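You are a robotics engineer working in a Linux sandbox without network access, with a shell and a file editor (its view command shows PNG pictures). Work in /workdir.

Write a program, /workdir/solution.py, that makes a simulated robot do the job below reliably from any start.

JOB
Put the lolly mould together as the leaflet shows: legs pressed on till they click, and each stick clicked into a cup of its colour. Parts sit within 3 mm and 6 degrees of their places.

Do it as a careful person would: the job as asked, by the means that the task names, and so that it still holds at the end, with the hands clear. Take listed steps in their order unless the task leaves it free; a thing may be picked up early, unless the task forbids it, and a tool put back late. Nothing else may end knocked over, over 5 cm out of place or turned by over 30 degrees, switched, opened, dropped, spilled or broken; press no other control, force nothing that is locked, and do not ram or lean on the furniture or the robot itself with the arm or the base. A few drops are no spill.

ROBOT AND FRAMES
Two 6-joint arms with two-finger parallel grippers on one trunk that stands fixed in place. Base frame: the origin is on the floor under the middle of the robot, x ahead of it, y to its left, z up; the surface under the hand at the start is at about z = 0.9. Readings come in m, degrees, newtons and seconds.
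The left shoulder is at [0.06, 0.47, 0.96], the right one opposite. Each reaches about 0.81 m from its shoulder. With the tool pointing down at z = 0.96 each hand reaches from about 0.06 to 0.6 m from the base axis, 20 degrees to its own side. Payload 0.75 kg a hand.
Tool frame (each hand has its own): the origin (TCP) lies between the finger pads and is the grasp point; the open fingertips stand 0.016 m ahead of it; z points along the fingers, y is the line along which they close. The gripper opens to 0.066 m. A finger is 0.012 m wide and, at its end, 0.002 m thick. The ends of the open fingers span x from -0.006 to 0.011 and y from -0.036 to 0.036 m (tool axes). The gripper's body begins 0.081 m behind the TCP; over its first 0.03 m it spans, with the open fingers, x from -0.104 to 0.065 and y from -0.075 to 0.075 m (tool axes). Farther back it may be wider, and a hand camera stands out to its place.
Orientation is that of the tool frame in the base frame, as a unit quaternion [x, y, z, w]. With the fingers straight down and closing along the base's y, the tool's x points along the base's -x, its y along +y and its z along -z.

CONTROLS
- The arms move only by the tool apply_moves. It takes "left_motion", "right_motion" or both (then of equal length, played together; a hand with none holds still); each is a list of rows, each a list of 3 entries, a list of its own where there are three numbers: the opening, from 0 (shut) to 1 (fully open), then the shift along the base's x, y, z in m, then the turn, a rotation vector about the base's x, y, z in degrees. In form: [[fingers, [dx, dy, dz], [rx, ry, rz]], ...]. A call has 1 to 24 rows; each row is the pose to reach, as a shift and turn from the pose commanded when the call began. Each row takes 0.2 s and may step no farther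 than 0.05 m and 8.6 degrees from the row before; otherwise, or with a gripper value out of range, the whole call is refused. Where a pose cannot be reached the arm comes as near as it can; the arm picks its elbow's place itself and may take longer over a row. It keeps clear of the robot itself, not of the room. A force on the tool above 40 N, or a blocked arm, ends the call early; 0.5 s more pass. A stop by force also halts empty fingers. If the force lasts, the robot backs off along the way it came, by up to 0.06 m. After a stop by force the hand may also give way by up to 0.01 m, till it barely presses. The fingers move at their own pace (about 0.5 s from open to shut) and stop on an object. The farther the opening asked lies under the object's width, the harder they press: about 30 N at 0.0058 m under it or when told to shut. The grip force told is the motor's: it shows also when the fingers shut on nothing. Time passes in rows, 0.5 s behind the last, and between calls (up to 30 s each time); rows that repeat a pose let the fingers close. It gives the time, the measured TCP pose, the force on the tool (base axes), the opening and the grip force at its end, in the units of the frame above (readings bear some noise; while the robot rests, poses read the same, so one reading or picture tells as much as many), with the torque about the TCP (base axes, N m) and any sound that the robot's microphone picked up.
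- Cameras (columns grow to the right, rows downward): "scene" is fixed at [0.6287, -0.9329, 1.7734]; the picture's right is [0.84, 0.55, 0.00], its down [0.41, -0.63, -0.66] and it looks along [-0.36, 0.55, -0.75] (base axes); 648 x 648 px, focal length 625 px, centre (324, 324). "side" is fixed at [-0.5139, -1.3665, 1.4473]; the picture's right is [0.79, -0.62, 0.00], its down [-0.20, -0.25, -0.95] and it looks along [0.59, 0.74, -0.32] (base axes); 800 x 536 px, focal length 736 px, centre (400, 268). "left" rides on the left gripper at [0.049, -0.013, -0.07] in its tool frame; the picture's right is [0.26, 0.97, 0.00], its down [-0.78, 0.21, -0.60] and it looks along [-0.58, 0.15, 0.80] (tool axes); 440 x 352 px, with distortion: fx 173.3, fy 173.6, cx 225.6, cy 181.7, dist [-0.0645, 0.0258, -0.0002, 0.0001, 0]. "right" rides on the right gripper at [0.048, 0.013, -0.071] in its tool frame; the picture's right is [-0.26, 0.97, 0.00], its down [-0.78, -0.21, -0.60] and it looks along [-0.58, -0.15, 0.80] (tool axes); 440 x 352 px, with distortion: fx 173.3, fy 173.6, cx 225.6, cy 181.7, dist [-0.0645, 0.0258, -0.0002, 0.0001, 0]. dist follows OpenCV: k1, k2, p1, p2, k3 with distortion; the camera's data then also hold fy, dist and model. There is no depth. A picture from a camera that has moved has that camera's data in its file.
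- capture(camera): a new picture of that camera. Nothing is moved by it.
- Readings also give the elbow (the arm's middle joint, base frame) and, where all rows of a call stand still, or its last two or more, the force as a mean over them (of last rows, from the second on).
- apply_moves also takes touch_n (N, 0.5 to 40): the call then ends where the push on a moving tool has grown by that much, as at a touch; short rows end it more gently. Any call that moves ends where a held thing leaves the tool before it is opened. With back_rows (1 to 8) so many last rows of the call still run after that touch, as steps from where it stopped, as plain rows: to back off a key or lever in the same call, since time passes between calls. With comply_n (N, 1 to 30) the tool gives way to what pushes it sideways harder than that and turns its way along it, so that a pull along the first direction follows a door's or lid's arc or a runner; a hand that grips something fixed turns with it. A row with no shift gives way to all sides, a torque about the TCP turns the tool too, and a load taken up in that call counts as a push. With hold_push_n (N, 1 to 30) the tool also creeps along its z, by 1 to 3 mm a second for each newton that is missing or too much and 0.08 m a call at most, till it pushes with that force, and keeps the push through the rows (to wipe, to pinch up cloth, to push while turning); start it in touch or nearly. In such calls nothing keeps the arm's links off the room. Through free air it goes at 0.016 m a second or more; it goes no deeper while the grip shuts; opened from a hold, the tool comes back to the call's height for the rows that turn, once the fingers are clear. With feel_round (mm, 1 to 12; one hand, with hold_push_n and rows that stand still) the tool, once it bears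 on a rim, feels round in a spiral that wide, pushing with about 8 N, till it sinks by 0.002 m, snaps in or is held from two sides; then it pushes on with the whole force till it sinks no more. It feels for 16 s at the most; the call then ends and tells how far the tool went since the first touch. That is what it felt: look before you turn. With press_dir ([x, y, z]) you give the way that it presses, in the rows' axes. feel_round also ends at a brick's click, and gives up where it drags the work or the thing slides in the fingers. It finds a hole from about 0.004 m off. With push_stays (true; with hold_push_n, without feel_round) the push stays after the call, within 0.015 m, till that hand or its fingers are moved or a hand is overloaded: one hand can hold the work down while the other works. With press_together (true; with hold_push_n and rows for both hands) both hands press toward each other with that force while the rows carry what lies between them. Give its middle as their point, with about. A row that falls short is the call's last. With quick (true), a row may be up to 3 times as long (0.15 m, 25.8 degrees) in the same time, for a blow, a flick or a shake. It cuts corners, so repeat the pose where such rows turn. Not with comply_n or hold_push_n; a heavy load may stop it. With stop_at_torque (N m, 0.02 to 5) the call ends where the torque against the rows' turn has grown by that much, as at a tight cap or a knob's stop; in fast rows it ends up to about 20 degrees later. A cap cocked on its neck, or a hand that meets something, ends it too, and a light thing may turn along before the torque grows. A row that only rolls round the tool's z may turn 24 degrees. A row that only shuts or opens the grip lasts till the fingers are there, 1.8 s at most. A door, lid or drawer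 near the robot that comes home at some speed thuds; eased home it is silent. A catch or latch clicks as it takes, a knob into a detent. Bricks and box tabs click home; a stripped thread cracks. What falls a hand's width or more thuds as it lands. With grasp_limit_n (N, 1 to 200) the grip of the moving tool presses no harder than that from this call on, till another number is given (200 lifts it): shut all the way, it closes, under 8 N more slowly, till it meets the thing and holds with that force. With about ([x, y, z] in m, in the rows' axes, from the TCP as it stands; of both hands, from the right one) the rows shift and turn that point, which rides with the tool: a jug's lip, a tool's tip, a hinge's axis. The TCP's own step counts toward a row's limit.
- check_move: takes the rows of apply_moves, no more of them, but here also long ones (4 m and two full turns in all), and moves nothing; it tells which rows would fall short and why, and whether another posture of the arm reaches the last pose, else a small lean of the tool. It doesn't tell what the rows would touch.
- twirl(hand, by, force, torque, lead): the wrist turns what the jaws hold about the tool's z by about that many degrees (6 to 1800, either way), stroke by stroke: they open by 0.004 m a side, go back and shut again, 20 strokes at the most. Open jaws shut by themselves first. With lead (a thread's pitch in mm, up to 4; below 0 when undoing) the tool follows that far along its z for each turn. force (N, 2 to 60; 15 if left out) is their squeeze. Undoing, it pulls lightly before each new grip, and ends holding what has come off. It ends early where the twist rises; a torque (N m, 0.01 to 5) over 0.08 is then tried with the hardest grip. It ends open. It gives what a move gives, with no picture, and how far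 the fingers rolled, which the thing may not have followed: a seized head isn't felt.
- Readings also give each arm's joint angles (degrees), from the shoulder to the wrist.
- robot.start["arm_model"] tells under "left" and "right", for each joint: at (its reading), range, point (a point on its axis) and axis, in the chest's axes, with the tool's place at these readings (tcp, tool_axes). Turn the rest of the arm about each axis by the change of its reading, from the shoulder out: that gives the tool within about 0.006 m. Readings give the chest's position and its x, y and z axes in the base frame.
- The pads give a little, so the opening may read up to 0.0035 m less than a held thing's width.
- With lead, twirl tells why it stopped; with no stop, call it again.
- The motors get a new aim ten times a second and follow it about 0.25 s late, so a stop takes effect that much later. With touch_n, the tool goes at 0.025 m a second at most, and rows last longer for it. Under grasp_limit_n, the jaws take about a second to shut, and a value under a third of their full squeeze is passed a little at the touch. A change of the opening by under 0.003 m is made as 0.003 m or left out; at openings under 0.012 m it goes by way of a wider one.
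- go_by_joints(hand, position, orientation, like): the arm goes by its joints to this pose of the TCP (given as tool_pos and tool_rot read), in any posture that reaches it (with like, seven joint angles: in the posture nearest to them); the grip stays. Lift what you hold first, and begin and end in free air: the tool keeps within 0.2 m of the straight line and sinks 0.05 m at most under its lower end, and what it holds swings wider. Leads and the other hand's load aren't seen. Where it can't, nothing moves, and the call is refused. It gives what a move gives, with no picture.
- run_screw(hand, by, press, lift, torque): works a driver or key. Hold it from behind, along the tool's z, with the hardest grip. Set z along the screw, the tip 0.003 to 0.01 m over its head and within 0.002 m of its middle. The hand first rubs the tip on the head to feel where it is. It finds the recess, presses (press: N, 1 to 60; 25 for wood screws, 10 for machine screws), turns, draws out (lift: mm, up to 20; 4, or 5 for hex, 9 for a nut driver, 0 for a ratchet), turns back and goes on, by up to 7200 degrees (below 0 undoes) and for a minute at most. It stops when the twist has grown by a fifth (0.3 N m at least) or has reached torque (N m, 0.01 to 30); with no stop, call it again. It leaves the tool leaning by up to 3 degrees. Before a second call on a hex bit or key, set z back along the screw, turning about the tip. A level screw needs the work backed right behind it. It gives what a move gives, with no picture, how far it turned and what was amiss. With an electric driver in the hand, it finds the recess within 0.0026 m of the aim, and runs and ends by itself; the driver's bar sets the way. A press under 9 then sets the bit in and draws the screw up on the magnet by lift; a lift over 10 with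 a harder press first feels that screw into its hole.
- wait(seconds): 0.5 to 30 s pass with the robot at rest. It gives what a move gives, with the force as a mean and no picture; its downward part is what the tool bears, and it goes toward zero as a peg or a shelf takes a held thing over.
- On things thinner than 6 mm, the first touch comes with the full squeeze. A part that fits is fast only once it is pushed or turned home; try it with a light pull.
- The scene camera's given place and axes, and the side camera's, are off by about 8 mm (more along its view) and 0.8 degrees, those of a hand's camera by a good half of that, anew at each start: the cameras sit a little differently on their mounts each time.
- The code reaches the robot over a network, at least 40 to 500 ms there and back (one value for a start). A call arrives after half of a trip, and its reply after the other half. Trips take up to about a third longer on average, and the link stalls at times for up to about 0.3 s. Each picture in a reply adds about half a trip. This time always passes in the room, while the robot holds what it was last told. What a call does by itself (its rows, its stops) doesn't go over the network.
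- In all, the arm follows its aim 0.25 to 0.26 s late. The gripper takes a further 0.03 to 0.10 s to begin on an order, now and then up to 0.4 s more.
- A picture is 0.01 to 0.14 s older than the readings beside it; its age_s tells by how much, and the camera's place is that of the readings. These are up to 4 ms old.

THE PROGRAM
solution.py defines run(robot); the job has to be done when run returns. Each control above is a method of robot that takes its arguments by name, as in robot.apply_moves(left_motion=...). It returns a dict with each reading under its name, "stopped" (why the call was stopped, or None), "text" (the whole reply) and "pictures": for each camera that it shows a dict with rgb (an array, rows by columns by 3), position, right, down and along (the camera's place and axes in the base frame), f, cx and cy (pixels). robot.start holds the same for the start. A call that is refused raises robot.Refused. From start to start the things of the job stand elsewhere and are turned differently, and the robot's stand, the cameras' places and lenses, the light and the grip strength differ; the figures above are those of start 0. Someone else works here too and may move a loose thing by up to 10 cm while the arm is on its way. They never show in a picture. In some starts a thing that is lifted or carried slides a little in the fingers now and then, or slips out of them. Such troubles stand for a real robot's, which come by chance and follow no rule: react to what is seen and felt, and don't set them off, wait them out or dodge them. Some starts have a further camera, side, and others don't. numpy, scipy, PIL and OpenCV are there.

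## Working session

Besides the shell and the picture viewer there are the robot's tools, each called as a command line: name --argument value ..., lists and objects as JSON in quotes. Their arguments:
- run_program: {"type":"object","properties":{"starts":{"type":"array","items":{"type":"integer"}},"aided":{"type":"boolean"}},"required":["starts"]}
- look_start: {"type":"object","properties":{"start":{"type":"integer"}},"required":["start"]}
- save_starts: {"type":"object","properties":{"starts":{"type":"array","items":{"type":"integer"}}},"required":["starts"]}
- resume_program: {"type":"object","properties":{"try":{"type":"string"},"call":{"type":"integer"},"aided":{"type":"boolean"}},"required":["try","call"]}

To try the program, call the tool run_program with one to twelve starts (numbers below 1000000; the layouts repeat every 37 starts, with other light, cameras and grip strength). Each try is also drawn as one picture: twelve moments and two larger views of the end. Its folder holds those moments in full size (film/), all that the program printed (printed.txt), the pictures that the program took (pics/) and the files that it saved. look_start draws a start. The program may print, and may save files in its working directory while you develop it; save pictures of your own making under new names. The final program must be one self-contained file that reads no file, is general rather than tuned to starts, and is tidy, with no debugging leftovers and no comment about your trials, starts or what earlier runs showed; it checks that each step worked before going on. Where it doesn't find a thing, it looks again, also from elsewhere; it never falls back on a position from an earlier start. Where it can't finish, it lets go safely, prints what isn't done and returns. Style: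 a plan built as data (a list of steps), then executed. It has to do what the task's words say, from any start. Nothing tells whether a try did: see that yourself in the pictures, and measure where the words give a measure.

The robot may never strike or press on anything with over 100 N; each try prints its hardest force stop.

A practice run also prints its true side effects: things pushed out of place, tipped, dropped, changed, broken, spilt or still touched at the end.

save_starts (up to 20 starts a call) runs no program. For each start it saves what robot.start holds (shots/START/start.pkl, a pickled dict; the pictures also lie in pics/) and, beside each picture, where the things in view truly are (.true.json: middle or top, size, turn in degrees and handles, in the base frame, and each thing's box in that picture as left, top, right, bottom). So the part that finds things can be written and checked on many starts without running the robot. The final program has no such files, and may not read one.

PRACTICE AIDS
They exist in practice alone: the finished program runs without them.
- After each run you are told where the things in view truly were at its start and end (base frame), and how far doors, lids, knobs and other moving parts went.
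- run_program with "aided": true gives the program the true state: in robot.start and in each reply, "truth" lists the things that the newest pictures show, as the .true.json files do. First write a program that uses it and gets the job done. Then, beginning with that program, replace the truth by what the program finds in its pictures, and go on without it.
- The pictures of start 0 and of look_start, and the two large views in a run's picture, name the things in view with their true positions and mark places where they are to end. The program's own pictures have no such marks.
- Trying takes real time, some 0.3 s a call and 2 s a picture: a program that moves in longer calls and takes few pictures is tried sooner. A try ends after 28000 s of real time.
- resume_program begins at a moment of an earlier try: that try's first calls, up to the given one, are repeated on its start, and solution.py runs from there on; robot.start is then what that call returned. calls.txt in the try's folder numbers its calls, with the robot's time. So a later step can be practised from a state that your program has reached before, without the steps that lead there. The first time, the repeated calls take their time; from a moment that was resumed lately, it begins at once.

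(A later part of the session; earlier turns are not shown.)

```bash
cd /workdir; ls; ls dev dev/src; wc -l dev/src/*.py dev/*.py; cat dev/src/a_base.py dev/src/b_shapes.py
```

```text
dev
pics
runs
shots
solution.py
start0
v
dev:
e1.py
explib.py
geo.py
grid.py
lib.py
mont.py
src
t_fing.py
t_fing2.py
t_top.py

dev/src:
a_base.py
b_shapes.py
c_models.py
d_view.py
e_filter.py
   89 dev/src/a_base.py
  139 dev/src/b_shapes.py
   80 dev/src/c_models.py
  107 dev/src/d_view.py
  191 dev/src/e_filter.py
   33 dev/e1.py
   45 dev/explib.py
   37 dev/geo.py
   11 dev/grid.py
   21 dev/lib.py
   10 dev/mont.py
   12 dev/t_fing.py
   51 dev/t_fing2.py
   30 dev/t_top.py
  856 total
"""Puts the lolly mould together: two legs, the holder bar, six cups, six sticks.

Everything is located by fitting the parts' outlines to the hand cameras' pictures. One filter
holds the parts' poses together with the errors of the arms and cameras. Parts that the right hand
cannot reach are brought to it by the left hand.
"""
import cv2
import numpy as np
from scipy.spatial import ConvexHull
from scipy.spatial.transform import Rotation

MM = 1e-3
DEG = np.pi / 180
TABLE = 0.9
UP = np.array([0.0, 0.0, 1.0])
HANDS = ("left", "right")


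class Failed(Exception):
    """A step did not work out; the text says why."""


# ---------------------------------------------------------------- poses (4 x 4 matrices)

def pose(R=np.eye(3), t=(0, 0, 0)):
    T = np.eye(4)
    T[:3, :3] = R
    T[:3, 3] = t
    return T


def rot(vector):
    return cv2.Rodrigues(np.asarray(vector, float).reshape(3, 1))[0]


def rotvec(R):
    return Rotation.from_matrix(R[:3, :3]).as_rotvec()


def at(x=0.0, y=0.0, z=0.0, yaw=0.0):
    return pose(rot([0, 0, yaw]), (x, y, z))


def shifted(T, shift):
    return pose(T[:3, :3], T[:3, 3] + shift)


def inverse(T):
    return pose(T[:3, :3].T, -T[:3, :3].T @ T[:3, 3])


def carry(T, points):
    return np.asarray(points) @ T[:3, :3].T + T[:3, 3]


def nudge(T, d):
    """T turned by d[:3] and shifted by d[3:], both in its own axes."""
    return T @ pose(rot(d[:3]), d[3:])


def unit(v):
    return v / np.maximum(np.linalg.norm(v, axis=-1, keepdims=True), 1e-12)


def adjoint(T):
    """Maps a small motion in T's own axes to one about the base frame's origin."""
    R = T[:3, :3]
    return np.block([[R, np.zeros((3, 3))], [np.cross(T[:3, 3], R.T).T, R]])


def turn_onto(a, b):
    """The shortest rotation that takes direction a to direction b."""
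    axis = np.cross(a, b)
    return rot(unit(axis) * np.arctan2(np.linalg.norm(axis), a @ b))


def angle_between(a, b):
    return np.arctan2(np.linalg.norm(np.cross(a, b)), a @ b)


def yaw_of(T):
    return np.arctan2(T[1, 0], T[0, 0])


def blend(A, B, s):
    """The pose that lies the share s of the way from A to B."""
    turn = rotvec(B[:3, :3] @ A[:3, :3].T)
    return pose(rot(turn * s) @ A[:3, :3], A[:3, 3] + s * (B[:3, 3] - A[:3, 3]))


# ---------------------------------------------------------------- shapes
# outline(eye, step) gives the edge points seen from eye, with tangents and outward directions;
# hides(eye, points, grow) tells which lines of sight pass through the shape;
# distance(points) is the distance from its surface. All in the owner's frame.

class Lathe:
    """A solid of revolution; the profile (r, z in mm) runs from the bottom's middle to the top's."""

    def __init__(self, profile, centre=(0, 0), look=None):
        self.profile = np.array(profile, float) * MM
        self.centre = np.array([centre[0], centre[1], 0.0]) * MM
        self.look = look
        self.runs = np.diff(self.profile, axis=0)
        self.normals = unit(np.stack([self.runs[:, 1], -self.runs[:, 0]], 1))

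    def outline(self, eye, step):
        eye = eye - self.centre
        reach, heading = np.hypot(eye[0], eye[1]) + 1e-9, np.arctan2(eye[1], eye[0])
        rows = []
        for i, ((r, z), run, (nr, nz)) in enumerate(zip(self.profile, self.runs, self.normals)):
            length = np.hypot(*run)
            cosine = (r * nr - nz * (eye[2] - z)) / (nr * reach) if abs(nr) > 1e-6 else 2.0
            if abs(cosine) < 1 and length > 0.7 * step:
                count = max(1, int(length / step))
                s = (np.arange(count) + 0.5) / count
                for side in (-1, 1):
                    a = heading + side * np.arccos(cosine)
                    out = np.array([np.cos(a), np.sin(a), 0.0])
                    P = np.outer(r + s * run[0], out) + np.outer(z + s * run[1], UP)
                    rows.append(np.hstack([P, np.tile(np.r_[unit(run[0] * out + run[1] * UP), nr * out + nz * UP], (count, 1))]))
            before = self.normals[i - 1]
            if i and before[0] * nz - before[1] * nr > 1e-6:
                a = np.linspace(0, 2 * np.pi, max(10, int(2 * np.pi * r / step)), endpoint=False)
                out = np.stack([np.cos(a + heading), np.sin(a + heading), 0 * a], 1)
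                facing = [n[0] * (reach * np.cos(a) - r) + n[1] * (eye[2] - z) > 0 for n in (before, (nr, nz))]
                ring = np.hstack([r * out + z * UP, np.cross(UP, out), (before[0] + nr) * out + (before[1] + nz) * UP])
                rows.append(ring[facing[0] != facing[1]])
        rows = np.vstack(rows) if rows else np.zeros((0, 9))
        rows[:, :3] += self.centre
        return rows

    def hides(self, eye, points, grow):
        eye = eye - self.centre
        ray = points - self.centre - eye
        rise = np.where(np.abs(ray[:, 2]) < 1e-9, 1e-9, ray[:, 2])
        hidden = np.zeros(len(points), bool)
        for (r, z), (dr, dz) in zip(self.profile, self.runs):
            if dz + 2 * min(grow, 0) <= 0:
                continue
            ends = np.array([z - grow - eye[2], z + dz + grow - eye[2]])[:, None] / rise
            first, last = np.maximum(ends.min(0), 0), np.minimum(ends.max(0), 1 - 3 * max(grow, 0) / np.linalg.norm(ray, axis=1))
            r0, r1 = r + grow + dr / dz * (eye[2] - z), dr / dz * rise
            a = ray[:, 0] ** 2 + ray[:, 1] ** 2 - r1 ** 2
            b = ray[:, :2] @ eye[:2] - r0 * r1
            t = np.stack([first, last, np.clip(-b / np.where(a > 1e-12, a, 1e-12), first, last)])
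            hidden |= (first < last) & ((a * t * t + 2 * b * t + eye[:2] @ eye[:2] - r0 * r0).min(0) < 0)
        return hidden

    def distance(self, points):
        local = points - self.centre
        rz = np.stack([np.hypot(local[..., 0], local[..., 1]), local[..., 2]], -1)[..., None, :] - self.profile[:-1]
        s = np.clip((rz * self.runs).sum(-1) / (self.runs ** 2).sum(-1), 0, 1)
        gap = np.linalg.norm(rz - s[..., None] * self.runs, axis=-1).min(-1)
        radius = np.interp(local[..., 2], self.profile[:, 1] + np.arange(len(self.profile)) * 1e-9, self.profile[:, 0])
        return np.where(rz[..., 0, 0] < radius, -gap, gap)


class Block:
    """The convex hull of some corners (mm). It hides things and is in the way, but has no outline."""
    look = None

    def __init__(self, corners):
        self.corners = np.array(corners, float) * MM
        self.planes = np.unique(ConvexHull(self.corners).equations.round(6), axis=0)

    def outline(self, eye, step):
        return np.zeros((0, 9))

    def hides(self, eye, points, grow):
        start = self.planes[:, :3] @ eye + self.planes[:, 3] - grow
        rate = (points - eye) @ self.planes[:, :3].T
        t = -start / np.where(np.abs(rate) < 1e-12, 1e-12, rate)
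        enter = np.where(rate < 0, t, 0).max(1)
        leave = np.where(rate < 0, 1, t).min(1)
        return enter < np.minimum(leave, 1 - 3 * max(grow, 0) / np.linalg.norm(points - eye, axis=1))

    def distance(self, points):
        return (points @ self.planes[:, :3].T + self.planes[:, 3]).max(-1)


class Edge:
    """A line (corners in mm) round a level face, which lies to its left.

    seen: "always"; "far" where the wall below it faces away; "near" where that wall faces the eye.
    """

    def __init__(self, corners, look, seen="always", closed=True):
        corners = np.array(corners, float) * MM
        self.corners = np.vstack([corners, corners[:1]]) if closed else corners
        self.look, self.seen = look, seen
        self.runs = np.diff(self.corners, axis=0)
        self.marks = np.r_[0, np.cumsum(np.linalg.norm(self.runs, axis=1))]

    def outline(self, eye, step):
        count = max(8, int(self.marks[-1] / step))
        s = (np.arange(count) + 0.5) / count * self.marks[-1]
        i = np.searchsorted(self.marks, s) - 1
        along = unit(self.runs[i])
        P = self.corners[i] + along * (s - self.marks[i])[:, None]
        out = np.cross(along, UP)
        near = ((eye - P) * out).sum(1) > 0
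        keep = {"always": near | True, "far": ~near, "near": near}[self.seen]
        return np.hstack([P, along, out])[keep]

    def hides(self, eye, points, grow):
        return np.zeros(len(points), bool)

    def distance(self, points):
        return np.full(points.shape[:-1], 1.0)


def box(xs, ys, zs):
    return Block([(x, y, z) for x in xs for y in ys for z in zs])


def rectangle(xs, ys, z):
    return [(xs[0], ys[0], z), (xs[1], ys[0], z), (xs[1], ys[1], z), (xs[0], ys[1], z)]


def rounded(half_x, half_y, radius, z):
    return [(sx * (half_x - radius) + radius * np.cos(a), sy * (half_y - radius) + radius * np.sin(a), z)
            for k, (sx, sy) in enumerate([(1, 1), (-1, 1), (-1, -1), (1, -1)])
            for a in np.linspace(k, k + 1, 7) * np.pi / 2]


def hole(x, y, z, radius):
    return [(x + radius * np.cos(a), y - radius * np.sin(a), z) for a in np.linspace(0, 2 * np.pi, 36, endpoint=False)]
```

```bash
cd /workdir; cat dev/src/c_models.py dev/src/d_view.py
```

```text
# ---------------------------------------------------------------- the things (mm)
# Round parts have their origin at the middle of their lower end, the long ones at the middle of
# their underside with x along them. The kit's origin lies under the bar's bed, y away from the robot.

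COLOURS = ("pink", "yellow", "teal")
CUP_HOLES = (-110, -66, -22, 22, 66, 110)
PEGS = (-146, 146)
KIT_SLOTS = (-150, -90, -30, 30, 90, 150)
KIT_STICK_ROW, KIT_CUP_ROW, KIT_TOP = 61, 121, 24
KIT_LEGS = ((-191, -3), (191, -3))

PROFILES = {
    "cup": [(0, 0), (9, 0), (10.5, 1.5), (15, 62), (18, 62), (18, 78), (0, 78)],
    "stick": [(0, 0), (2, 0), (3, 1.5), (3, 50), (12, 50), (14, 52), (14, 55), (19.5, 55), (19.5, 58),
              (7, 58), (7, 92), (4.5, 95), (0, 95)],
    "leg": [(0, 0), (12, 0), (12, 3), (8.5, 10), (8.5, 82), (4, 82), (4, 96.5), (2.8, 98), (0, 98)],
}


def part_shapes(kind, colour=None):
    if kind != "bar":
        return [Lathe(PROFILES[kind], look=colour or "any")]
    return ([box((-161, 161), (-24, 24), (0, 10)), Edge(rectangle((-161, 161), (-24, 24), 10), "bright")]
            + [Edge(hole(x, 0, 10, 16), "bright") for x in CUP_HOLES]
            + [Edge(hole(x, 0, 10, 5.3), "bright") for x in PEGS])


def stand_shapes():
    return ([box((-162, 162), (-40, 40), (0, 3)),
             Edge(rounded(165, 42.5, 10, 9), "white", "far"), Edge(rounded(165, 42.5, 10, 0.5), "white", "near")]
            + [Lathe([(0, 3), (4.5, 3), (4.5, 16), (3.5, 17), (0, 17)], (x, 0), "any") for x in PEGS])


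def kit_shapes():
    return ([box((-206, 206), (31, 151), (0, KIT_TOP)), box((-206, 206), (-32, 31), (0, 6)),
             Edge([(206, 31, 24), (206, 151, 24), (-206, 151, 24), (-206, 31, 24)], "grey", "far", False),
             Edge([(-206, 31, 6), (-206, -32, 6), (206, -32, 6), (206, 31, 6)], "grey", "far", False),
             Edge(rectangle((-206, 206), (-32, 151), 0), "grey", "near"),
             Edge(rectangle((-206, 206), (31, 151), 24), "bright", "near")]
            + [Edge(hole(x, KIT_CUP_ROW, KIT_TOP, 12.5), "bright") for x in KIT_SLOTS]
            + [Edge(hole(x, KIT_STICK_ROW, KIT_TOP, 3.7), "bright") for x in KIT_SLOTS])


class Lines:
    """Straight pieces of outline (start, end, outward direction), as on the fingers."""
    look = "dark"

    def __init__(self, pieces):
        self.pieces = np.array(pieces, float) * MM

    def outline(self, eye, step):
        rows = []
        for start, end, out in self.pieces:
            count = max(3, int(np.linalg.norm(end - start) / step))
            s = (np.arange(count) + 0.5) / count
            rows.append(np.hstack([start + np.outer(s, end - start), np.tile(np.r_[unit(end - start), out], (count, 1))]))
        return np.vstack(rows)

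    hides, distance = Edge.hides, Edge.distance


# One finger, its y counted from the face that grips.
FINGER = dict(tip=(9, 0, 16), toe=(0, 0, 15), tip_back=(9, 1, 16), knee=(21, 4, -39), knee_back=(21, 22.5, -37),
              heel=(-27, 7, -52))


def finger_shapes(gap):
    shapes = []
    for side in (-1, 1):
        def placed(points):
            return [(x, side * (y + gap / MM / 2), z) for x, y, z in points]
        tip, toe, tip_back, knee, knee_back, heel = FINGER.values()
        shapes += [Block(placed([tip, toe, tip_back, (0, 2, 15), knee, knee_back, heel, (-27, 24, -52)])),
                   Block(placed([(x, y, z) for x, z in ((21, -38), (27, -44), (27, -54), (20, -81), (-27, -81), (-27, -52))
                                 for y in (4, 25)])),
                   Lines([placed([tip_back, knee_back]) + [(1, side, 1)], placed([tip, toe]) + [(0, -side, 1)],
                          placed([toe, heel]) + [(-1, -side, 0)]])]
    return shapes


# ---------------------------------------------------------------- pictures

# How an edge looks: weights of red, green and blue for a value that falls from inside to outside.
LOOKS = {"bright": (0.33, 0.33, 0.33), "dark": (-0.33, -0.33, -0.33), "white": (-0.35, 0.15, 1.0), "grey": (-1.0, 0.0, 1.0)}


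def ramp(value, low, high):
    return np.clip((value - low) / (high - low), 0, 1)


class View:
    """One picture with its lens."""

    def __init__(self, picture):
        self.image = cv2.GaussianBlur(np.asarray(picture["rgb"], np.float32), (0, 0), 0.7)
        self.size = np.array(self.image.shape[1::-1])
        self.focal = np.array([picture["f"], picture.get("fy", picture["f"])])
        self.centre = np.array([picture["cx"], picture["cy"]])
        self.distortion = np.array(picture.get("dist", np.zeros(5)), float)
        hue, saturation, value = cv2.split(cv2.cvtColor(self.image / 255, cv2.COLOR_RGB2HSV))

        def near(middle, half):
            return ramp(np.abs((hue - middle + 180) % 360 - 180), half + 6, half - 6) * ramp(value, 0.10, 0.18)
        self.shares = {"pink": near(340, 26) * ramp(saturation, 0.18, 0.34),
                       "yellow": near(46, 15) * ramp(saturation, 0.52, 0.68),
                       "teal": near(170, 35) * ramp(saturation, 0.18, 0.36)}
        self.fields = {}

    def project(self, points):
        """Pixels of points given in the camera's axes."""
        xy = points[..., :2] / np.maximum(points[..., 2:], 1e-4)
        r2 = np.minimum((xy ** 2).sum(-1, keepdims=True), 5.0)
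        k1, k2, p1, p2, k3 = self.distortion
        x, y = xy[..., :1], xy[..., 1:]
        skew = np.concatenate([2 * p1 * x * y + p2 * (r2 + 2 * x * x), p1 * (r2 + 2 * y * y) + 2 * p2 * x * y], -1)
        return (xy * (1 + r2 * (k1 + r2 * (k2 + r2 * k3))) + skew) * self.focal + self.centre

    def rays(self, pixels):
        """Lines of sight of pixels, in the camera's axes."""
        rays = np.concatenate([(pixels - self.centre) / self.focal, np.ones(pixels.shape[:-1] + (1,))], -1)
        for _ in range(12):
            rays[..., :2] += (pixels - self.project(rays)) / self.focal
        return rays

    def contains(self, pixels, margin=3):
        return ((pixels > margin) & (pixels < self.size - 1 - margin)).all(-1)

    @staticmethod
    def read(image, pixels):
        pixels = pixels.astype(np.float32)
        return cv2.remap(image, pixels[..., 0], pixels[..., 1], cv2.INTER_LINEAR, borderMode=cv2.BORDER_REPLICATE)

    def field(self, look):
        """Where edges of this look face, evened out in strength and blurred, for coarse searches."""
        if look not in self.fields:
            if look in self.shares:
                value = cv2.GaussianBlur(self.shares[look], (0, 0), 0.8) * 100
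            elif look == "dark":
                value = -45 * np.log(self.image.mean(2).clip(25, 130))
            else:
                value = self.image @ np.float32(LOOKS.get(look, LOOKS["bright"]))
            fall = -np.dstack(np.gradient(value)[::-1])
            strength = np.linalg.norm(fall, axis=2, keepdims=True)
            fall = fall * strength / (strength ** 2 + 25)
            self.fields[look] = cv2.GaussianBlur(fall.astype(np.float32), (0, 0), 1.2)
        return self.fields[look]

    def agreement(self, pixels, normals, looks):
        """How well each row of pixels lies on edges that face the normals' way."""
        total = np.zeros(len(pixels))
        index = np.rint(pixels).astype(int).clip(0, self.size - 1)
        inside = self.contains(pixels, 1)
        for look in set(looks):
            chosen = looks == look
            facing = (self.field(look)[index[:, chosen, 1], index[:, chosen, 0]] * normals[..., chosen, :]).sum(-1)
            total += ((np.abs(facing) * 0.6 if look == "any" else facing) * inside[:, chosen]).sum(1)
        return total / len(looks)

    def find_edges(self, pixels, normals, looks, reach):
        """For each point: the offset of the best edge along its normal, how clear that edge is,
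        and whether the point lies amid its own colour, where no edge can be expected."""
        offsets = np.arange(-reach - 2.5, reach + 2.6, 0.5)
        lines = pixels[:, None] + offsets[:, None] * normals[:, None]
        beside = (normals[:, ::-1] * [1, -1])[:, None]
        profile = sum(self.read(self.image, lines + k * beside) for k in (-1, 0, 1)) / 3
        fall = profile[:, 2:-6] - profile[:, 6:-2]
        strength = np.linalg.norm(fall, axis=2) * 0.58
        gate = np.ones_like(strength)
        amid = np.zeros(len(pixels), bool)
        for look in set(looks):
            chosen = looks == look
            if look in LOOKS:
                strength[chosen] = fall[chosen] @ np.float32(LOOKS[look])
            if look == "dark":
                gate[chosen] = ramp(profile[chosen, :-8].mean(2), 110, 70)
            elif look in self.shares:
                share = self.read(self.shares[look], lines[chosen])
                gate[chosen] = share[:, :-8] * (1 - share[:, 8:])
                amid[chosen] = share[:, len(offsets) // 2 - 3:len(offsets) // 2 + 5].min(1) > 0.5
        before, here, after = strength[:, :-2], strength[:, 1:-1], strength[:, 2:]
        clear = np.where((here >= before) & (here > after), gate[:, 1:-1] * ramp(here, 3, 8) * here / (np.abs(here) + 10), 0)
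        best = (clear * np.exp(-0.5 * (offsets[5:-5] / reach) ** 2)).argmax(1)
        before, here, after, clear = (a[np.arange(len(best)), best] for a in (before, here, after, clear))
        fine = 0.25 * (after - before) / np.maximum(2 * here - before - after, 1e-6)
        return offsets[5:-5][best] + fine.clip(-0.25, 0.25), clear, amid
```

```bash
cd /workdir; cat dev/src/e_filter.py dev/lib.py dev/explib.py dev/e1.py
```

```text
# ---------------------------------------------------------------- the filter

def spread(turn, shift):
    """Six standard deviations, from degrees and mm (one number or three each)."""
    return np.r_[np.broadcast_to(turn, 3) * DEG, np.broadcast_to(shift, 3) * MM]


class Estimate:
    """All unknown errors as one Gaussian."""

    def __init__(self):
        self.mean = np.zeros(0)
        self.cov = np.zeros((0, 0))

    def add(self, count):
        self.mean = np.r_[self.mean, np.zeros(count)]
        self.cov = np.pad(self.cov, (0, count))
        return slice(len(self.mean) - count, len(self.mean))

    def reset(self, block, cov):
        self.mean[block] = 0
        self.cov[block, :] = self.cov[:, block] = 0
        self.cov[block, block] = cov

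    def saved(self):
        return self.mean.copy(), self.cov.copy()

    def restore(self, saved):
        self.mean, self.cov = saved[0].copy(), saved[1].copy()


class Body:
    """A rigid thing whose pose is estimated relative to a parent (None: the base frame)."""

    def __init__(self, estimate, kind, shapes=(), colour=None):
        self.estimate, self.kind, self.shapes, self.colour = estimate, kind, list(shapes), colour
        self.block = estimate.add(6)
        self.parent, self.anchor, self.known = None, np.eye(4), False

    def __str__(self):
        return f"{self.colour} {self.kind}" if self.colour else self.kind

    def put(self, parent, local, sigma, pivot=None):
        """Sets the pose anew; sigma is given in the parent's axes, with the turns about pivot."""
        self.parent, self.anchor, self.known = parent, local, True
        to_own = adjoint(inverse(local) @ pose(t=local[:3, 3] if pivot is None else pivot))
        self.estimate.reset(self.block, to_own @ np.diag(sigma ** 2) @ to_own.T)

    def loosen(self, sigma):
        """Allows for an unknown motion, given in its own axes."""
        self.estimate.cov[self.block, self.block] += np.diag(sigma ** 2)

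    @property
    def local(self):
        return nudge(self.anchor, self.estimate.mean[self.block])

    @property
    def pose(self):
        return self.local if self.parent is None else self.parent.pose @ self.local

    def jacobian(self):
        """How the body moves with the filter's unknowns."""
        J = np.zeros((6, len(self.estimate.mean))) if self.parent is None else self.parent.jacobian()
        J[:, self.block] += adjoint(self.pose)
        return J


class Outline:
    """The visible edge points of a body in a view, as predicted now."""

    def __init__(self, view, camera, body, others, spacing=3.0):
        camera_pose, body_pose = camera.pose, body.pose
        eye = carry(inverse(body_pose), camera_pose[:3, 3])
        step = max(np.linalg.norm(eye), 0.09) * spacing / view.focal[0]
        found = [(shape.outline(eye, step), shape.look) for shape in body.shapes]
        rows = np.vstack([rows for rows, _ in found])
        looks = np.concatenate([[look] * len(rows) for rows, look in found if len(rows)] or [[]])
        to_camera = inverse(camera_pose) @ body_pose
        seen = carry(to_camera, rows[:, :3])
        keep = (seen[:, 2] > 0.015) & view.contains(view.project(seen))
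        rows, looks = rows[keep], looks[keep]
        hidden = np.zeros(len(rows), bool)
        for other in [body] + [o for o in others if o is not body] if len(rows) else []:
            to_other = inverse(other.pose) @ body_pose
            other_eye, points = carry(to_other, eye), carry(to_other, rows[:, :3])
            for shape in other.shapes:
                if not (other is body and body.kind == "tool"):
                    hidden |= shape.hides(other_eye, points, -0.3 * MM if other is body else HALO.get(other.kind, 0.8) * MM)
        rows, self.looks = rows[~hidden], looks[~hidden]
        self.count = len(rows)
        self.points = carry(body_pose, rows[:, :3])
        seen = carry(to_camera, rows[:, :3])
        self.pixels = view.project(seen)
        # Pixels per metre that a point moves along the base frame's axes.
        self.rates = np.stack([view.project(seen + axis * 1e-5) - self.pixels for axis in camera_pose[:3, :3]], -1) / 1e-5
        along = np.einsum("nij,nj->ni", self.rates, rows[:, 3:6] @ body_pose[:3, :3].T)
        across = np.cross(rows[:, 3:6], rows[:, :3] - eye)
        across *= np.sign((across * rows[:, 6:]).sum(1))[:, None]
        normals = unit(along[:, ::-1] * [1, -1])
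        outward = np.einsum("nij,nj->ni", self.rates, across @ body_pose[:3, :3].T)
        self.normals = normals * np.sign((normals * outward).sum(1))[:, None]

    def gains(self):
        """Pixels that each point moves along its normal, for a small motion of the body."""
        g = np.einsum("ni,nij->nj", self.normals, self.rates)
        return np.hstack([np.cross(self.points, g), g])


# Edges are not looked for this close (mm) to something in front of them.
HALO = {"tool": 1.5, "kit": -0.3, "stand": -0.3, "bar": 0.0}


class Fit:
    """What came of laying a body's outline on a picture."""

    def __init__(self, count=0, hits=0, misses=0, surprise=0.0):
        self.count, self.hits, self.surprise = count, hits, surprise
        self.score = hits / max(hits + misses, 1)
        self.good = hits >= 10 and self.score > 0.5

    def __str__(self):
        return f"{self.hits}/{self.count} score {self.score:.2f} surprise {self.surprise:.1f}"


def coarse_motion(view, camera, outline, cov):
    """Searches the likely motions of an outline on a grid; gives the one that suits the picture best."""
    some = slice(None, None, max(1, outline.count // 120))
    points, rates = outline.points[some], outline.rates[some]
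    moves = np.concatenate([np.cross(points[:, None], rates), rates], -1).reshape(-1, 6)
    values, vectors = np.linalg.eigh(cov)
    root = vectors * np.sqrt(values.clip(0))
    _, sizes, modes = np.linalg.svd(moves @ root / np.sqrt(len(points)), full_matrices=False)
    if sizes[0] < 1.2:
        return np.zeros(6)
    cell = 2.0
    while np.prod(2 * np.floor(3 * sizes[:4] / cell) + 1) > 30000:
        cell *= 1.15
    axes = [np.arange(-np.floor(3 * s / cell), np.floor(3 * s / cell) + 1) * cell / max(s, 1e-9) for s in sizes[:4]]
    grid = np.stack(np.meshgrid(*axes), -1).reshape(-1, 4)
    grid = grid[(grid ** 2).sum(1) < 11]
    motions = grid @ modes[:4] @ root.T
    moved = points + np.cross(motions[:, None, :3], points) + motions[:, None, 3:]
    pixels = view.project(carry(inverse(camera.pose), moved))
    scores = view.agreement(pixels, outline.normals[some], outline.looks[some])
    return motions[(scores - 0.006 * (grid ** 2).sum(1)).argmax()]


def fit(view, camera, body, others):
    """Lays the body's outline on the picture; where it suits, the estimate takes it in."""
    estimate = body.estimate
    outline = Outline(view, camera, body, others)
    if outline.count < 12:
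        return Fit(outline.count)
    before = estimate.mean.copy()
    link = body.jacobian() - camera.jacobian()
    reach = estimate.cov @ link.T
    cov = link @ reach
    estimate.mean = before + reach @ np.linalg.pinv(cov, 1e-10) @ coarse_motion(view, camera, outline, cov)
    for search, tolerance in ((4, 2.5), (3, 1.5), (2.5, 1.0), (2, 0.7), (2, 0.7)):
        outline = Outline(view, camera, body, others)
        if outline.count < 10:
            estimate.mean = before
            return Fit(outline.count)
        offsets, clear, amid = view.find_edges(outline.pixels, outline.normals, outline.looks, search)
        # The last column lets all edges lie a little outward or inward, as blur and glare make them.
        gains = np.hstack([outline.gains(), np.ones((outline.count, 1))])
        link = body.jacobian() - camera.jacobian()
        reach = estimate.cov @ link.T
        cov = link @ reach
        moved = link @ (estimate.mean - before)
        left = offsets
        for _ in range(4):
            weights = clear / (1 + (left / tolerance) ** 2) ** 2
            weights = weights / 0.4 ** 2 / np.sqrt(max(1, weights.sum() / 12))
            info = gains.T @ (gains * weights[:, None]) + np.diag([0] * 6 + [1 / 0.3 ** 2])
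            pull = gains.T @ (weights * offsets)
            info6 = info[:6, :6] - np.outer(info[:6, 6], info[:6, 6]) / info[6, 6]
            force = np.linalg.solve(np.eye(6) + info6 @ cov, pull[:6] - info[:6, 6] * pull[6] / info[6, 6] + info6 @ moved)
            step = cov @ force - moved
            left = offsets - gains @ np.r_[step, (pull[6] - info[6, :6] @ step) / info[6, 6]]
        estimate.mean = before + reach @ force
    hits = (clear > 0.25) & (np.abs(left) < 1.0)
    result = Fit(outline.count, int(hits.sum()), int((~hits & ~amid).sum()), float(np.sqrt(max(force @ cov @ force, 0))))
    if result.good:
        estimate.cov = estimate.cov - reach @ np.linalg.solve(np.eye(6) + info6 @ cov, info6) @ reach.T
        estimate.cov = (estimate.cov + estimate.cov.T) / 2
    else:
        estimate.mean = before
    return result

import glob,pickle,json,os,time
_here=os.path.dirname(os.path.abspath(__file__))
for _f in sorted(glob.glob(_here+'/src/*.py')): exec(compile(open(_f).read(),_f,'exec'))
np.set_printoptions(precision=3, suppress=True, linewidth=200)
def campose(p):
    R=np.array([p['right'],p['down'],p['along']],float).T
    u,_,v=np.linalg.svd(R); return pose(u@v,p['position'])
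def toolpose(st,h): return pose(Rotation.from_quat(st[h+'_tool_rot']).as_matrix(),st[h+'_tool_pos'])
def draw(view,camera,bodies,others=None,s=2,rgb=None):
    im=cv2.resize(np.ascontiguousarray((view.image if rgb is None else rgb)[...,::-1]).astype(np.uint8),None,fx=s,fy=s,interpolation=cv2.INTER_CUBIC)
    for b in bodies:
        o=Outline(view,camera,b,others or bodies)
        if o.count==0: continue
        off,cl,amid=view.find_edges(o.pixels,o.normals,o.looks,2)
        for p,f,c,a in zip(o.pixels,off,cl,amid):
            col=(0,200,0) if c>.25 and abs(f)<1 else (255,0,0) if a else (0,0,255)
            cv2.circle(im,tuple(np.rint(((p+.5)*s-.5)*8).astype(int)),6,col,-1,cv2.LINE_AA,3)
    return im
def tile(ims,cols):
    ims=list(ims)+[ims[0]*0]*(-len(ims)%cols)
    return np.vstack([np.hstack(ims[i:i+cols]) for i in range(0,len(ims),cols)])
import numpy as np, pickle, time
from scipy.spatial.transform import Rotation as Rot
np.set_printoptions(precision=4, suppress=True, linewidth=200)
def toolR(az, tilt, roll=0):
    "az: heading (deg) toward which the fingers lean, tilt from straight down"
    return (Rot.from_euler('z', az, degrees=True) * Rot.from_euler('y', -tilt, degrees=True) * Rot.from_quat([0,1,0,0]) * Rot.from_euler('z', roll, degrees=True))
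class X:
    def __init__(s, robot):
        s.r = robot; s.last = robot.start; s.log = []; s.grip = {'left':1.0,'right':1.0}
        s.keep('start', robot.start)
    def keep(s, tag, rep, **kw):
        d = {k:v for k,v in rep.items() if k!='pictures'}
        d['tag']=tag; d.update(kw)
        if tag.startswith('cap') or tag=='start':
            d['pictures']={c:dict(p) for c,p in rep['pictures'].items()}
        s.log.append(d)
    def pose(s,h):
        return np.array(s.last[h+'_tool_pos']), Rot.from_quat(s.last[h+'_tool_rot'])
    def rows(s,h,rows,tag='move',**kw):
        t=time.time()
        s.last=s.r.apply_moves(**{h+'_motion':rows},**kw)
        s.keep(tag,s.last,hand=h,rows=rows,kw=kw,real=time.time()-t)
        if s.last['stopped']: print('STOP',tag,s.last['stopped'])
        return s.last
    def shift(s,h,d,rv=(0,0,0),g=None,step=0.03,hold=1,tag='move',**kw):
        if g is not None: s.grip[h]=g
        d=np.array(d,float); rv=np.array(rv,float)
        n=int(max(1,np.ceil(np.linalg.norm(d)/step),np.ceil(np.linalg.norm(rv)/8)))
        rows=[[s.grip[h],(d*(i+1)/n).tolist(),(rv*(i+1)/n).tolist()] for i in range(n)]
        rows+= [rows[-1]]*min(hold,24-n)
        return s.rows(h,rows,tag,**kw)
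    def go(s,h,p,R,it=2,g=None,**kw):
        for i in range(it):
            p0,R0=s.pose(h)
            s.shift(h,np.array(p)-p0,(R*R0.inv()).as_rotvec(degrees=True),g=g,**kw)
            p0,R0=s.pose(h)
            print('go',h,i,'err mm',(p0-p)*1000,'deg',(R0*R.inv()).as_rotvec(degrees=True),'F',s.last[h+'_wrist_force'],'t',s.last['time_s'],'real %.1f'%s.log[-1]['real'])
            if s.last['stopped']: break
    def cap(s,c,tag=''):
        t=time.time()
        rep=s.r.capture(camera=c)
        s.keep('cap '+c+' '+tag,rep,state={k:v for k,v in s.last.items() if k not in('pictures','truth','text')},real=time.time()-t)
        return rep
    def save(s):
        pickle.dump(s.log,open('log.pkl','wb'))
def run(robot):
    x=X(robot)
    try:
        r=x.shift('left',[0,0,0.01])
        print(r['text']); print(r.keys(), list(r['pictures'].keys()))
        r=x.cap('left'); print(r['text']); print(r.keys(), x.log[-1]['real'])
        x.go('right',[0.27,-0.25,1.10],toolR(0,0)); x.cap('right','a')
        x.go('left',[0.27,0.175,1.08],toolR(0,0)); x.cap('left','a')
        x.go('left',[0.33,0.175,1.06],toolR(0,-20)); x.cap('left','b')
        x.go('left',[0.36,0.25,1.06],toolR(-35,15)); x.cap('left','c')
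        x.go('left',[0.30,0.10,1.04],toolR(0,0)); x.cap('left','d')
        x.go('left',[0.29,0.17,0.99],toolR(0,20)); x.cap('left','e')
        x.go('left',[0.29,0.17,1.06],toolR(0,20),it=1)
        x.go('left',[0.25,0.40,1.06],toolR(0,0)); x.cap('left','f')
        x.shift('left',[0,0,0],g=0.0,hold=3); x.cap('left','shut')
        x.go('right',[0.36,-0.25,1.03],toolR(0,-15)); x.cap('right','b')
        x.go('right',[0.36,-0.13,1.03],toolR(50,20)); x.cap('right','c')
        x.go('right',[0.36,-0.13,0.96],toolR(50,20)); x.cap('right','d')
        x.go('right',[0.36,-0.13,1.03],toolR(50,20),it=1)
        x.go('right',[0.25,-0.26,1.03],toolR(60,0),it=1)
        x.go('right',[0.25,-0.26,0.98],toolR(60,0)); x.cap('right','e')
        x.shift('right',[0,0,0],g=0.5,hold=3); x.cap('right','half')
        x.shift('right',[0,0,0],g=0.0,hold=3); x.cap('right','shut')
        x.go('right',[0.36,-0.22,1.05],toolR(40,30))
        for ax in range(3):
            for sg in (1,-1,-1,1):
                for k in range(4):
                    d=np.zeros(3); d[ax]=sg*0.002
                    r=x.shift('right',d,hold=0,tag='hyst')
                    print(ax,sg,np.array(r['right_tool_pos'])*1000,np.array(r['right_joint angles']),r['right_wrist_force'],r['time_s'],'%.2f'%x.log[-1]['real'])
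        print(robot.check_move(right_motion=[[1,[0.4,0.4,0],[0,0,0]]])['text'])
    finally:
        x.save()
```

View /workdir/start0/pics/000_scene.png

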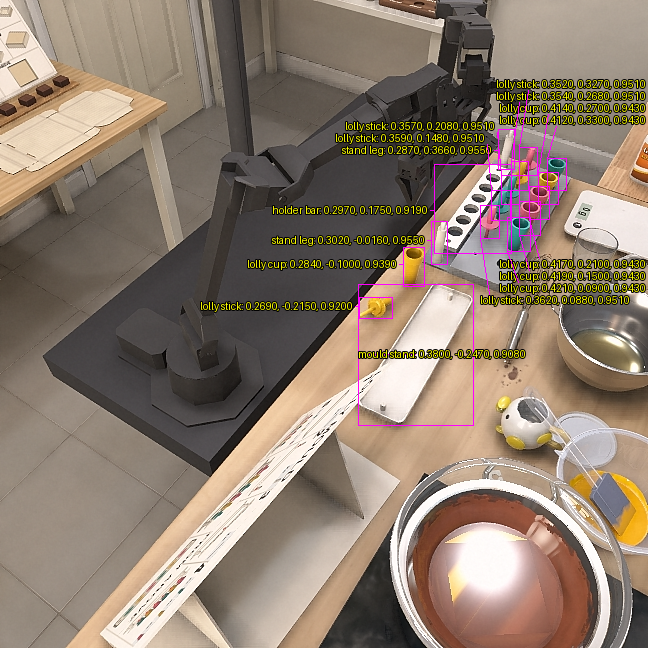

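```bash
cd /workdir; cat dev/t_fing.py; python3 -c "
import pickle
L=pickle.load(open('runs/003_start0/log.pkl','rb'))
for d in L:
    if 'pictures' in d: print(d['tag'], list(d['pictures']), len(d.get('truth',[])))
print(L[1]['text'])
for t in L[0]['truth']: print(t)
p=L[0]['pictures']['left']; print({k:v for k,v in p.items() if k!='rgb'})
print(L[0]['arm_model']['right'])
"
```

```text
from lib import *
res=[];ims=[]
for s in range(37):
    d=pickle.load(open(f'../shots/{s}/start.pkl','rb'))
    for h in HANDS:
        E=Estimate(); tool=Body(E,'tool',finger_shapes(d[h+'_finger_gap'])); tool.put(None,toolpose(d,h),spread(0,0))
        cam=Body(E,'camera'); p=d['pictures'][h]; cam.put(tool,inverse(tool.pose)@campose(p),spread(0.5,5))
        v=View(p); t=time.time(); f=fit(v,cam,tool,[]); 
        res.append(np.r_[(cam.local[:3,3])*1e3,np.degrees(E.mean[cam.block][:3]),f.score,f.surprise,time.time()-t])
        if s<6 : ims.append(draw(v,cam,[tool],s=1.2))
res=np.array(res); print(res[:16].round(2)); print('mean',res[0::2].mean(0),res[1::2].mean(0),'sd',res[0::2].std(0),res[1::2].std(0),'min score',np.sort(res[:,6])[:10])
cv2.imwrite('../v/a.png',tile(ims,3))
start ['scene', 'right', 'left', 'side'] 16
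cap left  ['left'] 16
cap right a ['right'] 16
cap left a ['left'] 16
cap left b ['left'] 16
cap left c ['left'] 16
cap left d ['left'] 16
cap left e ['left'] 16
cap left f ['left'] 16
cap left shut ['left'] 16
cap right b ['right'] 16
cap right c ['right'] 16
cap right d ['right'] 16
cap right e ['right'] 16
cap right half ['right'] 16
cap right shut ['right'] 16
time_s: 1.2
left_tool_pos: [0.2677, 0.1102, 1.1174]
left_tool_rot: [0.002, 1.0, 0.01, -0.006]
left_wrist_force: [-4.3, 8.9, -7.1]
left_ft_torque: [-0.04, -0.03, 0.0]
left_finger_gap: 0.0661
left_gripper_force: 0.0
left_joint angles: [60.0, 14.1, 0.0, 60.3, 0.1, 106.9, 59.8]
left_elbow: [0.1259, 0.357, 1.2361]
right_tool_pos: [0.2755, -0.0859, 1.107]
right_tool_rot: [-0.004, 1.0, -0.011, -0.006]
right_wrist_force: [-4.1, -5.7, -4.6]
right_ft_torque: [0.08, -0.02, 0.03]
right_finger_gap: 0.0661
right_gripper_force: 0.1
right_joint angles: [60.7, 19.8, 0.0, 53.8, 0.1, 107.9, 60.2]
right_elbow: [0.1372, -0.3321, 1.222]
left joints allow a turn about the tool's z of: [230.0, -110.0]
chest position: [-0.0001, -0.0001, 0.9599]
chest axes: [[1.0, 0.0, 0.0], [0.0, 1.0, 0.0], [0.0, 0.0, 1.0]]
{'name': 'mould stand', 'centre': [0.38, -0.247, 0.908], 'size': [0.33, 0.085, 0.017], 'yaw': 93.0, 'tilt': 0, 'foot_top_z': [0.9, 0.917]}
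{'name': 'holder bar', 'centre': [0.297, 0.175, 0.919], 'size': [0.322, 0.048, 0.01], 'yaw': -88.0, 'tilt': 0, 'foot_top_z': [0.914, 0.924]}
{'name': 'lolly cup', 'centre': [0.417, 0.21, 0.943], 'size': [0.038, 0.036, 0.078], 'yaw': -88.0, 'tilt': 0, 'foot_top_z': [0.904, 0.982]}
{'name': 'lolly cup', 'centre': [0.284, -0.1, 0.939], 'size': [0.038, 0.036, 0.078], 'yaw': 20.0, 'tilt': 0, 'foot_top_z': [0.9, 0.978]}
{'name': 'lolly cup', 'centre': [0.412, 0.33, 0.943], 'size': [0.038, 0.036, 0.078], 'yaw': -88.0, 'tilt': 0, 'foot_top_z': [0.904, 0.982]}
{'name': 'lolly cup', 'centre': [0.419, 0.15, 0.943], 'size': [0.038, 0.036, 0.078], 'yaw': -88.0, 'tilt': 0, 'foot_top_z': [0.904, 0.982]}
{'name': 'lolly cup', 'centre': [0.414, 0.27, 0.943], 'size': [0.038, 0.036, 0.078], 'yaw': -88.0, 'tilt': 0, 'foot_top_z': [0.904, 0.982]}
{'name': 'lolly cup', 'centre': [0.421, 0.09, 0.943], 'size': [0.038, 0.036, 0.078], 'yaw': -88.0, 'tilt': 0, 'foot_top_z': [0.904, 0.982]}
{'name': 'stand leg', 'centre': [0.287, 0.366, 0.955], 'size': [0.024, 0.024, 0.098], 'yaw': -88.0, 'tilt': 0, 'foot_top_z': [0.906, 1.004]}
{'name': 'stand leg', 'centre': [0.302, -0.016, 0.955], 'size': [0.024, 0.024, 0.098], 'yaw': -88.0, 'tilt': 0, 'foot_top_z': [0.906, 1.004]}
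{'name': 'lolly stick', 'centre': [0.362, 0.088, 0.951], 'size': [0.039, 0.039, 0.095], 'yaw': -88.0, 'tilt': 0, 'foot_top_z': [0.904, 0.999]}
{'name': 'lolly stick', 'centre': [0.354, 0.268, 0.951], 'size': [0.039, 0.039, 0.095], 'yaw': -88.0, 'tilt': 0, 'foot_top_z': [0.904, 0.999]}
{'name': 'lolly stick', 'centre': [0.359, 0.148, 0.951], 'size': [0.039, 0.039, 0.095], 'yaw': -88.0, 'tilt': 0, 'foot_top_z': [0.904, 0.999]}
{'name': 'lolly stick', 'centre': [0.352, 0.327, 0.951], 'size': [0.039, 0.039, 0.095], 'yaw': -88.0, 'tilt': 0, 'foot_top_z': [0.904, 0.999]}
{'name': 'lolly stick', 'centre': [0.269, -0.215, 0.92], 'size': [0.039, 0.039, 0.095], 'yaw': 123.0, 'tilt': 107, 'foot_top_z': [0.883, 0.957]}
{'name': 'lolly stick', 'centre': [0.357, 0.208, 0.951], 'size': [0.039, 0.039, 0.095], 'yaw': -88.0, 'tilt': 0, 'foot_top_z': [0.904, 0.999]}
{'position': array([0.22  , 0.0947, 1.1777]), 'right': array([-0.2535,  0.9671,  0.0199]), 'down': array([0.7829, 0.193 , 0.5915]), 'along': array([ 0.5682,  0.1655, -0.806 ]), 'f': 173.3, 'cx': 225.6, 'cy': 181.7, 'fy': 173.6, 'dist': array([-0.0645,  0.0258, -0.0002,  0.0001,  0.    ]), 'model': 'radial', 'age_s': 0.042}
{'at': [60.7, 19.81, 0.0, 53.84, 0.06, 107.56, 60.24], 'range': [[-175.0, 175.0], [-104.0, 70.0], [0.0, 0.0], [2.0, 178.0], [-175.0, 175.0], [-105.0, 126.0], [-175.0, 175.0]], 'point': [[0.06, -0.47, -0.0481], [0.06, -0.47, 0.0], [0.06, -0.47, 0.0], [0.1372, -0.3325, 0.2621], [0.2311, -0.1651, 0.3184], [0.2781, -0.0815, 0.3465], [0.2769, -0.0833, 0.2418]], 'axis': [[0.0, 0.0, 1.0], [-0.872, 0.4895, 0.0], [0.0, 0.0, 0.0], [-0.872, 0.4895, 0.0], [0.4697, 0.8367, 0.2816], [-0.8722, 0.4892, 0.001], [-0.0112, -0.0178, -0.9998]], 'slides': [False, False, False, False, False, False, False], 'tcp': [0.2759, -0.085, 0.1468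], 'tool_axes': [[-0.9999, -0.0073, 0.0105], [-0.0075, 0.9998, -0.0177], [-0.0104, -0.0178, -0.9998]]}
```

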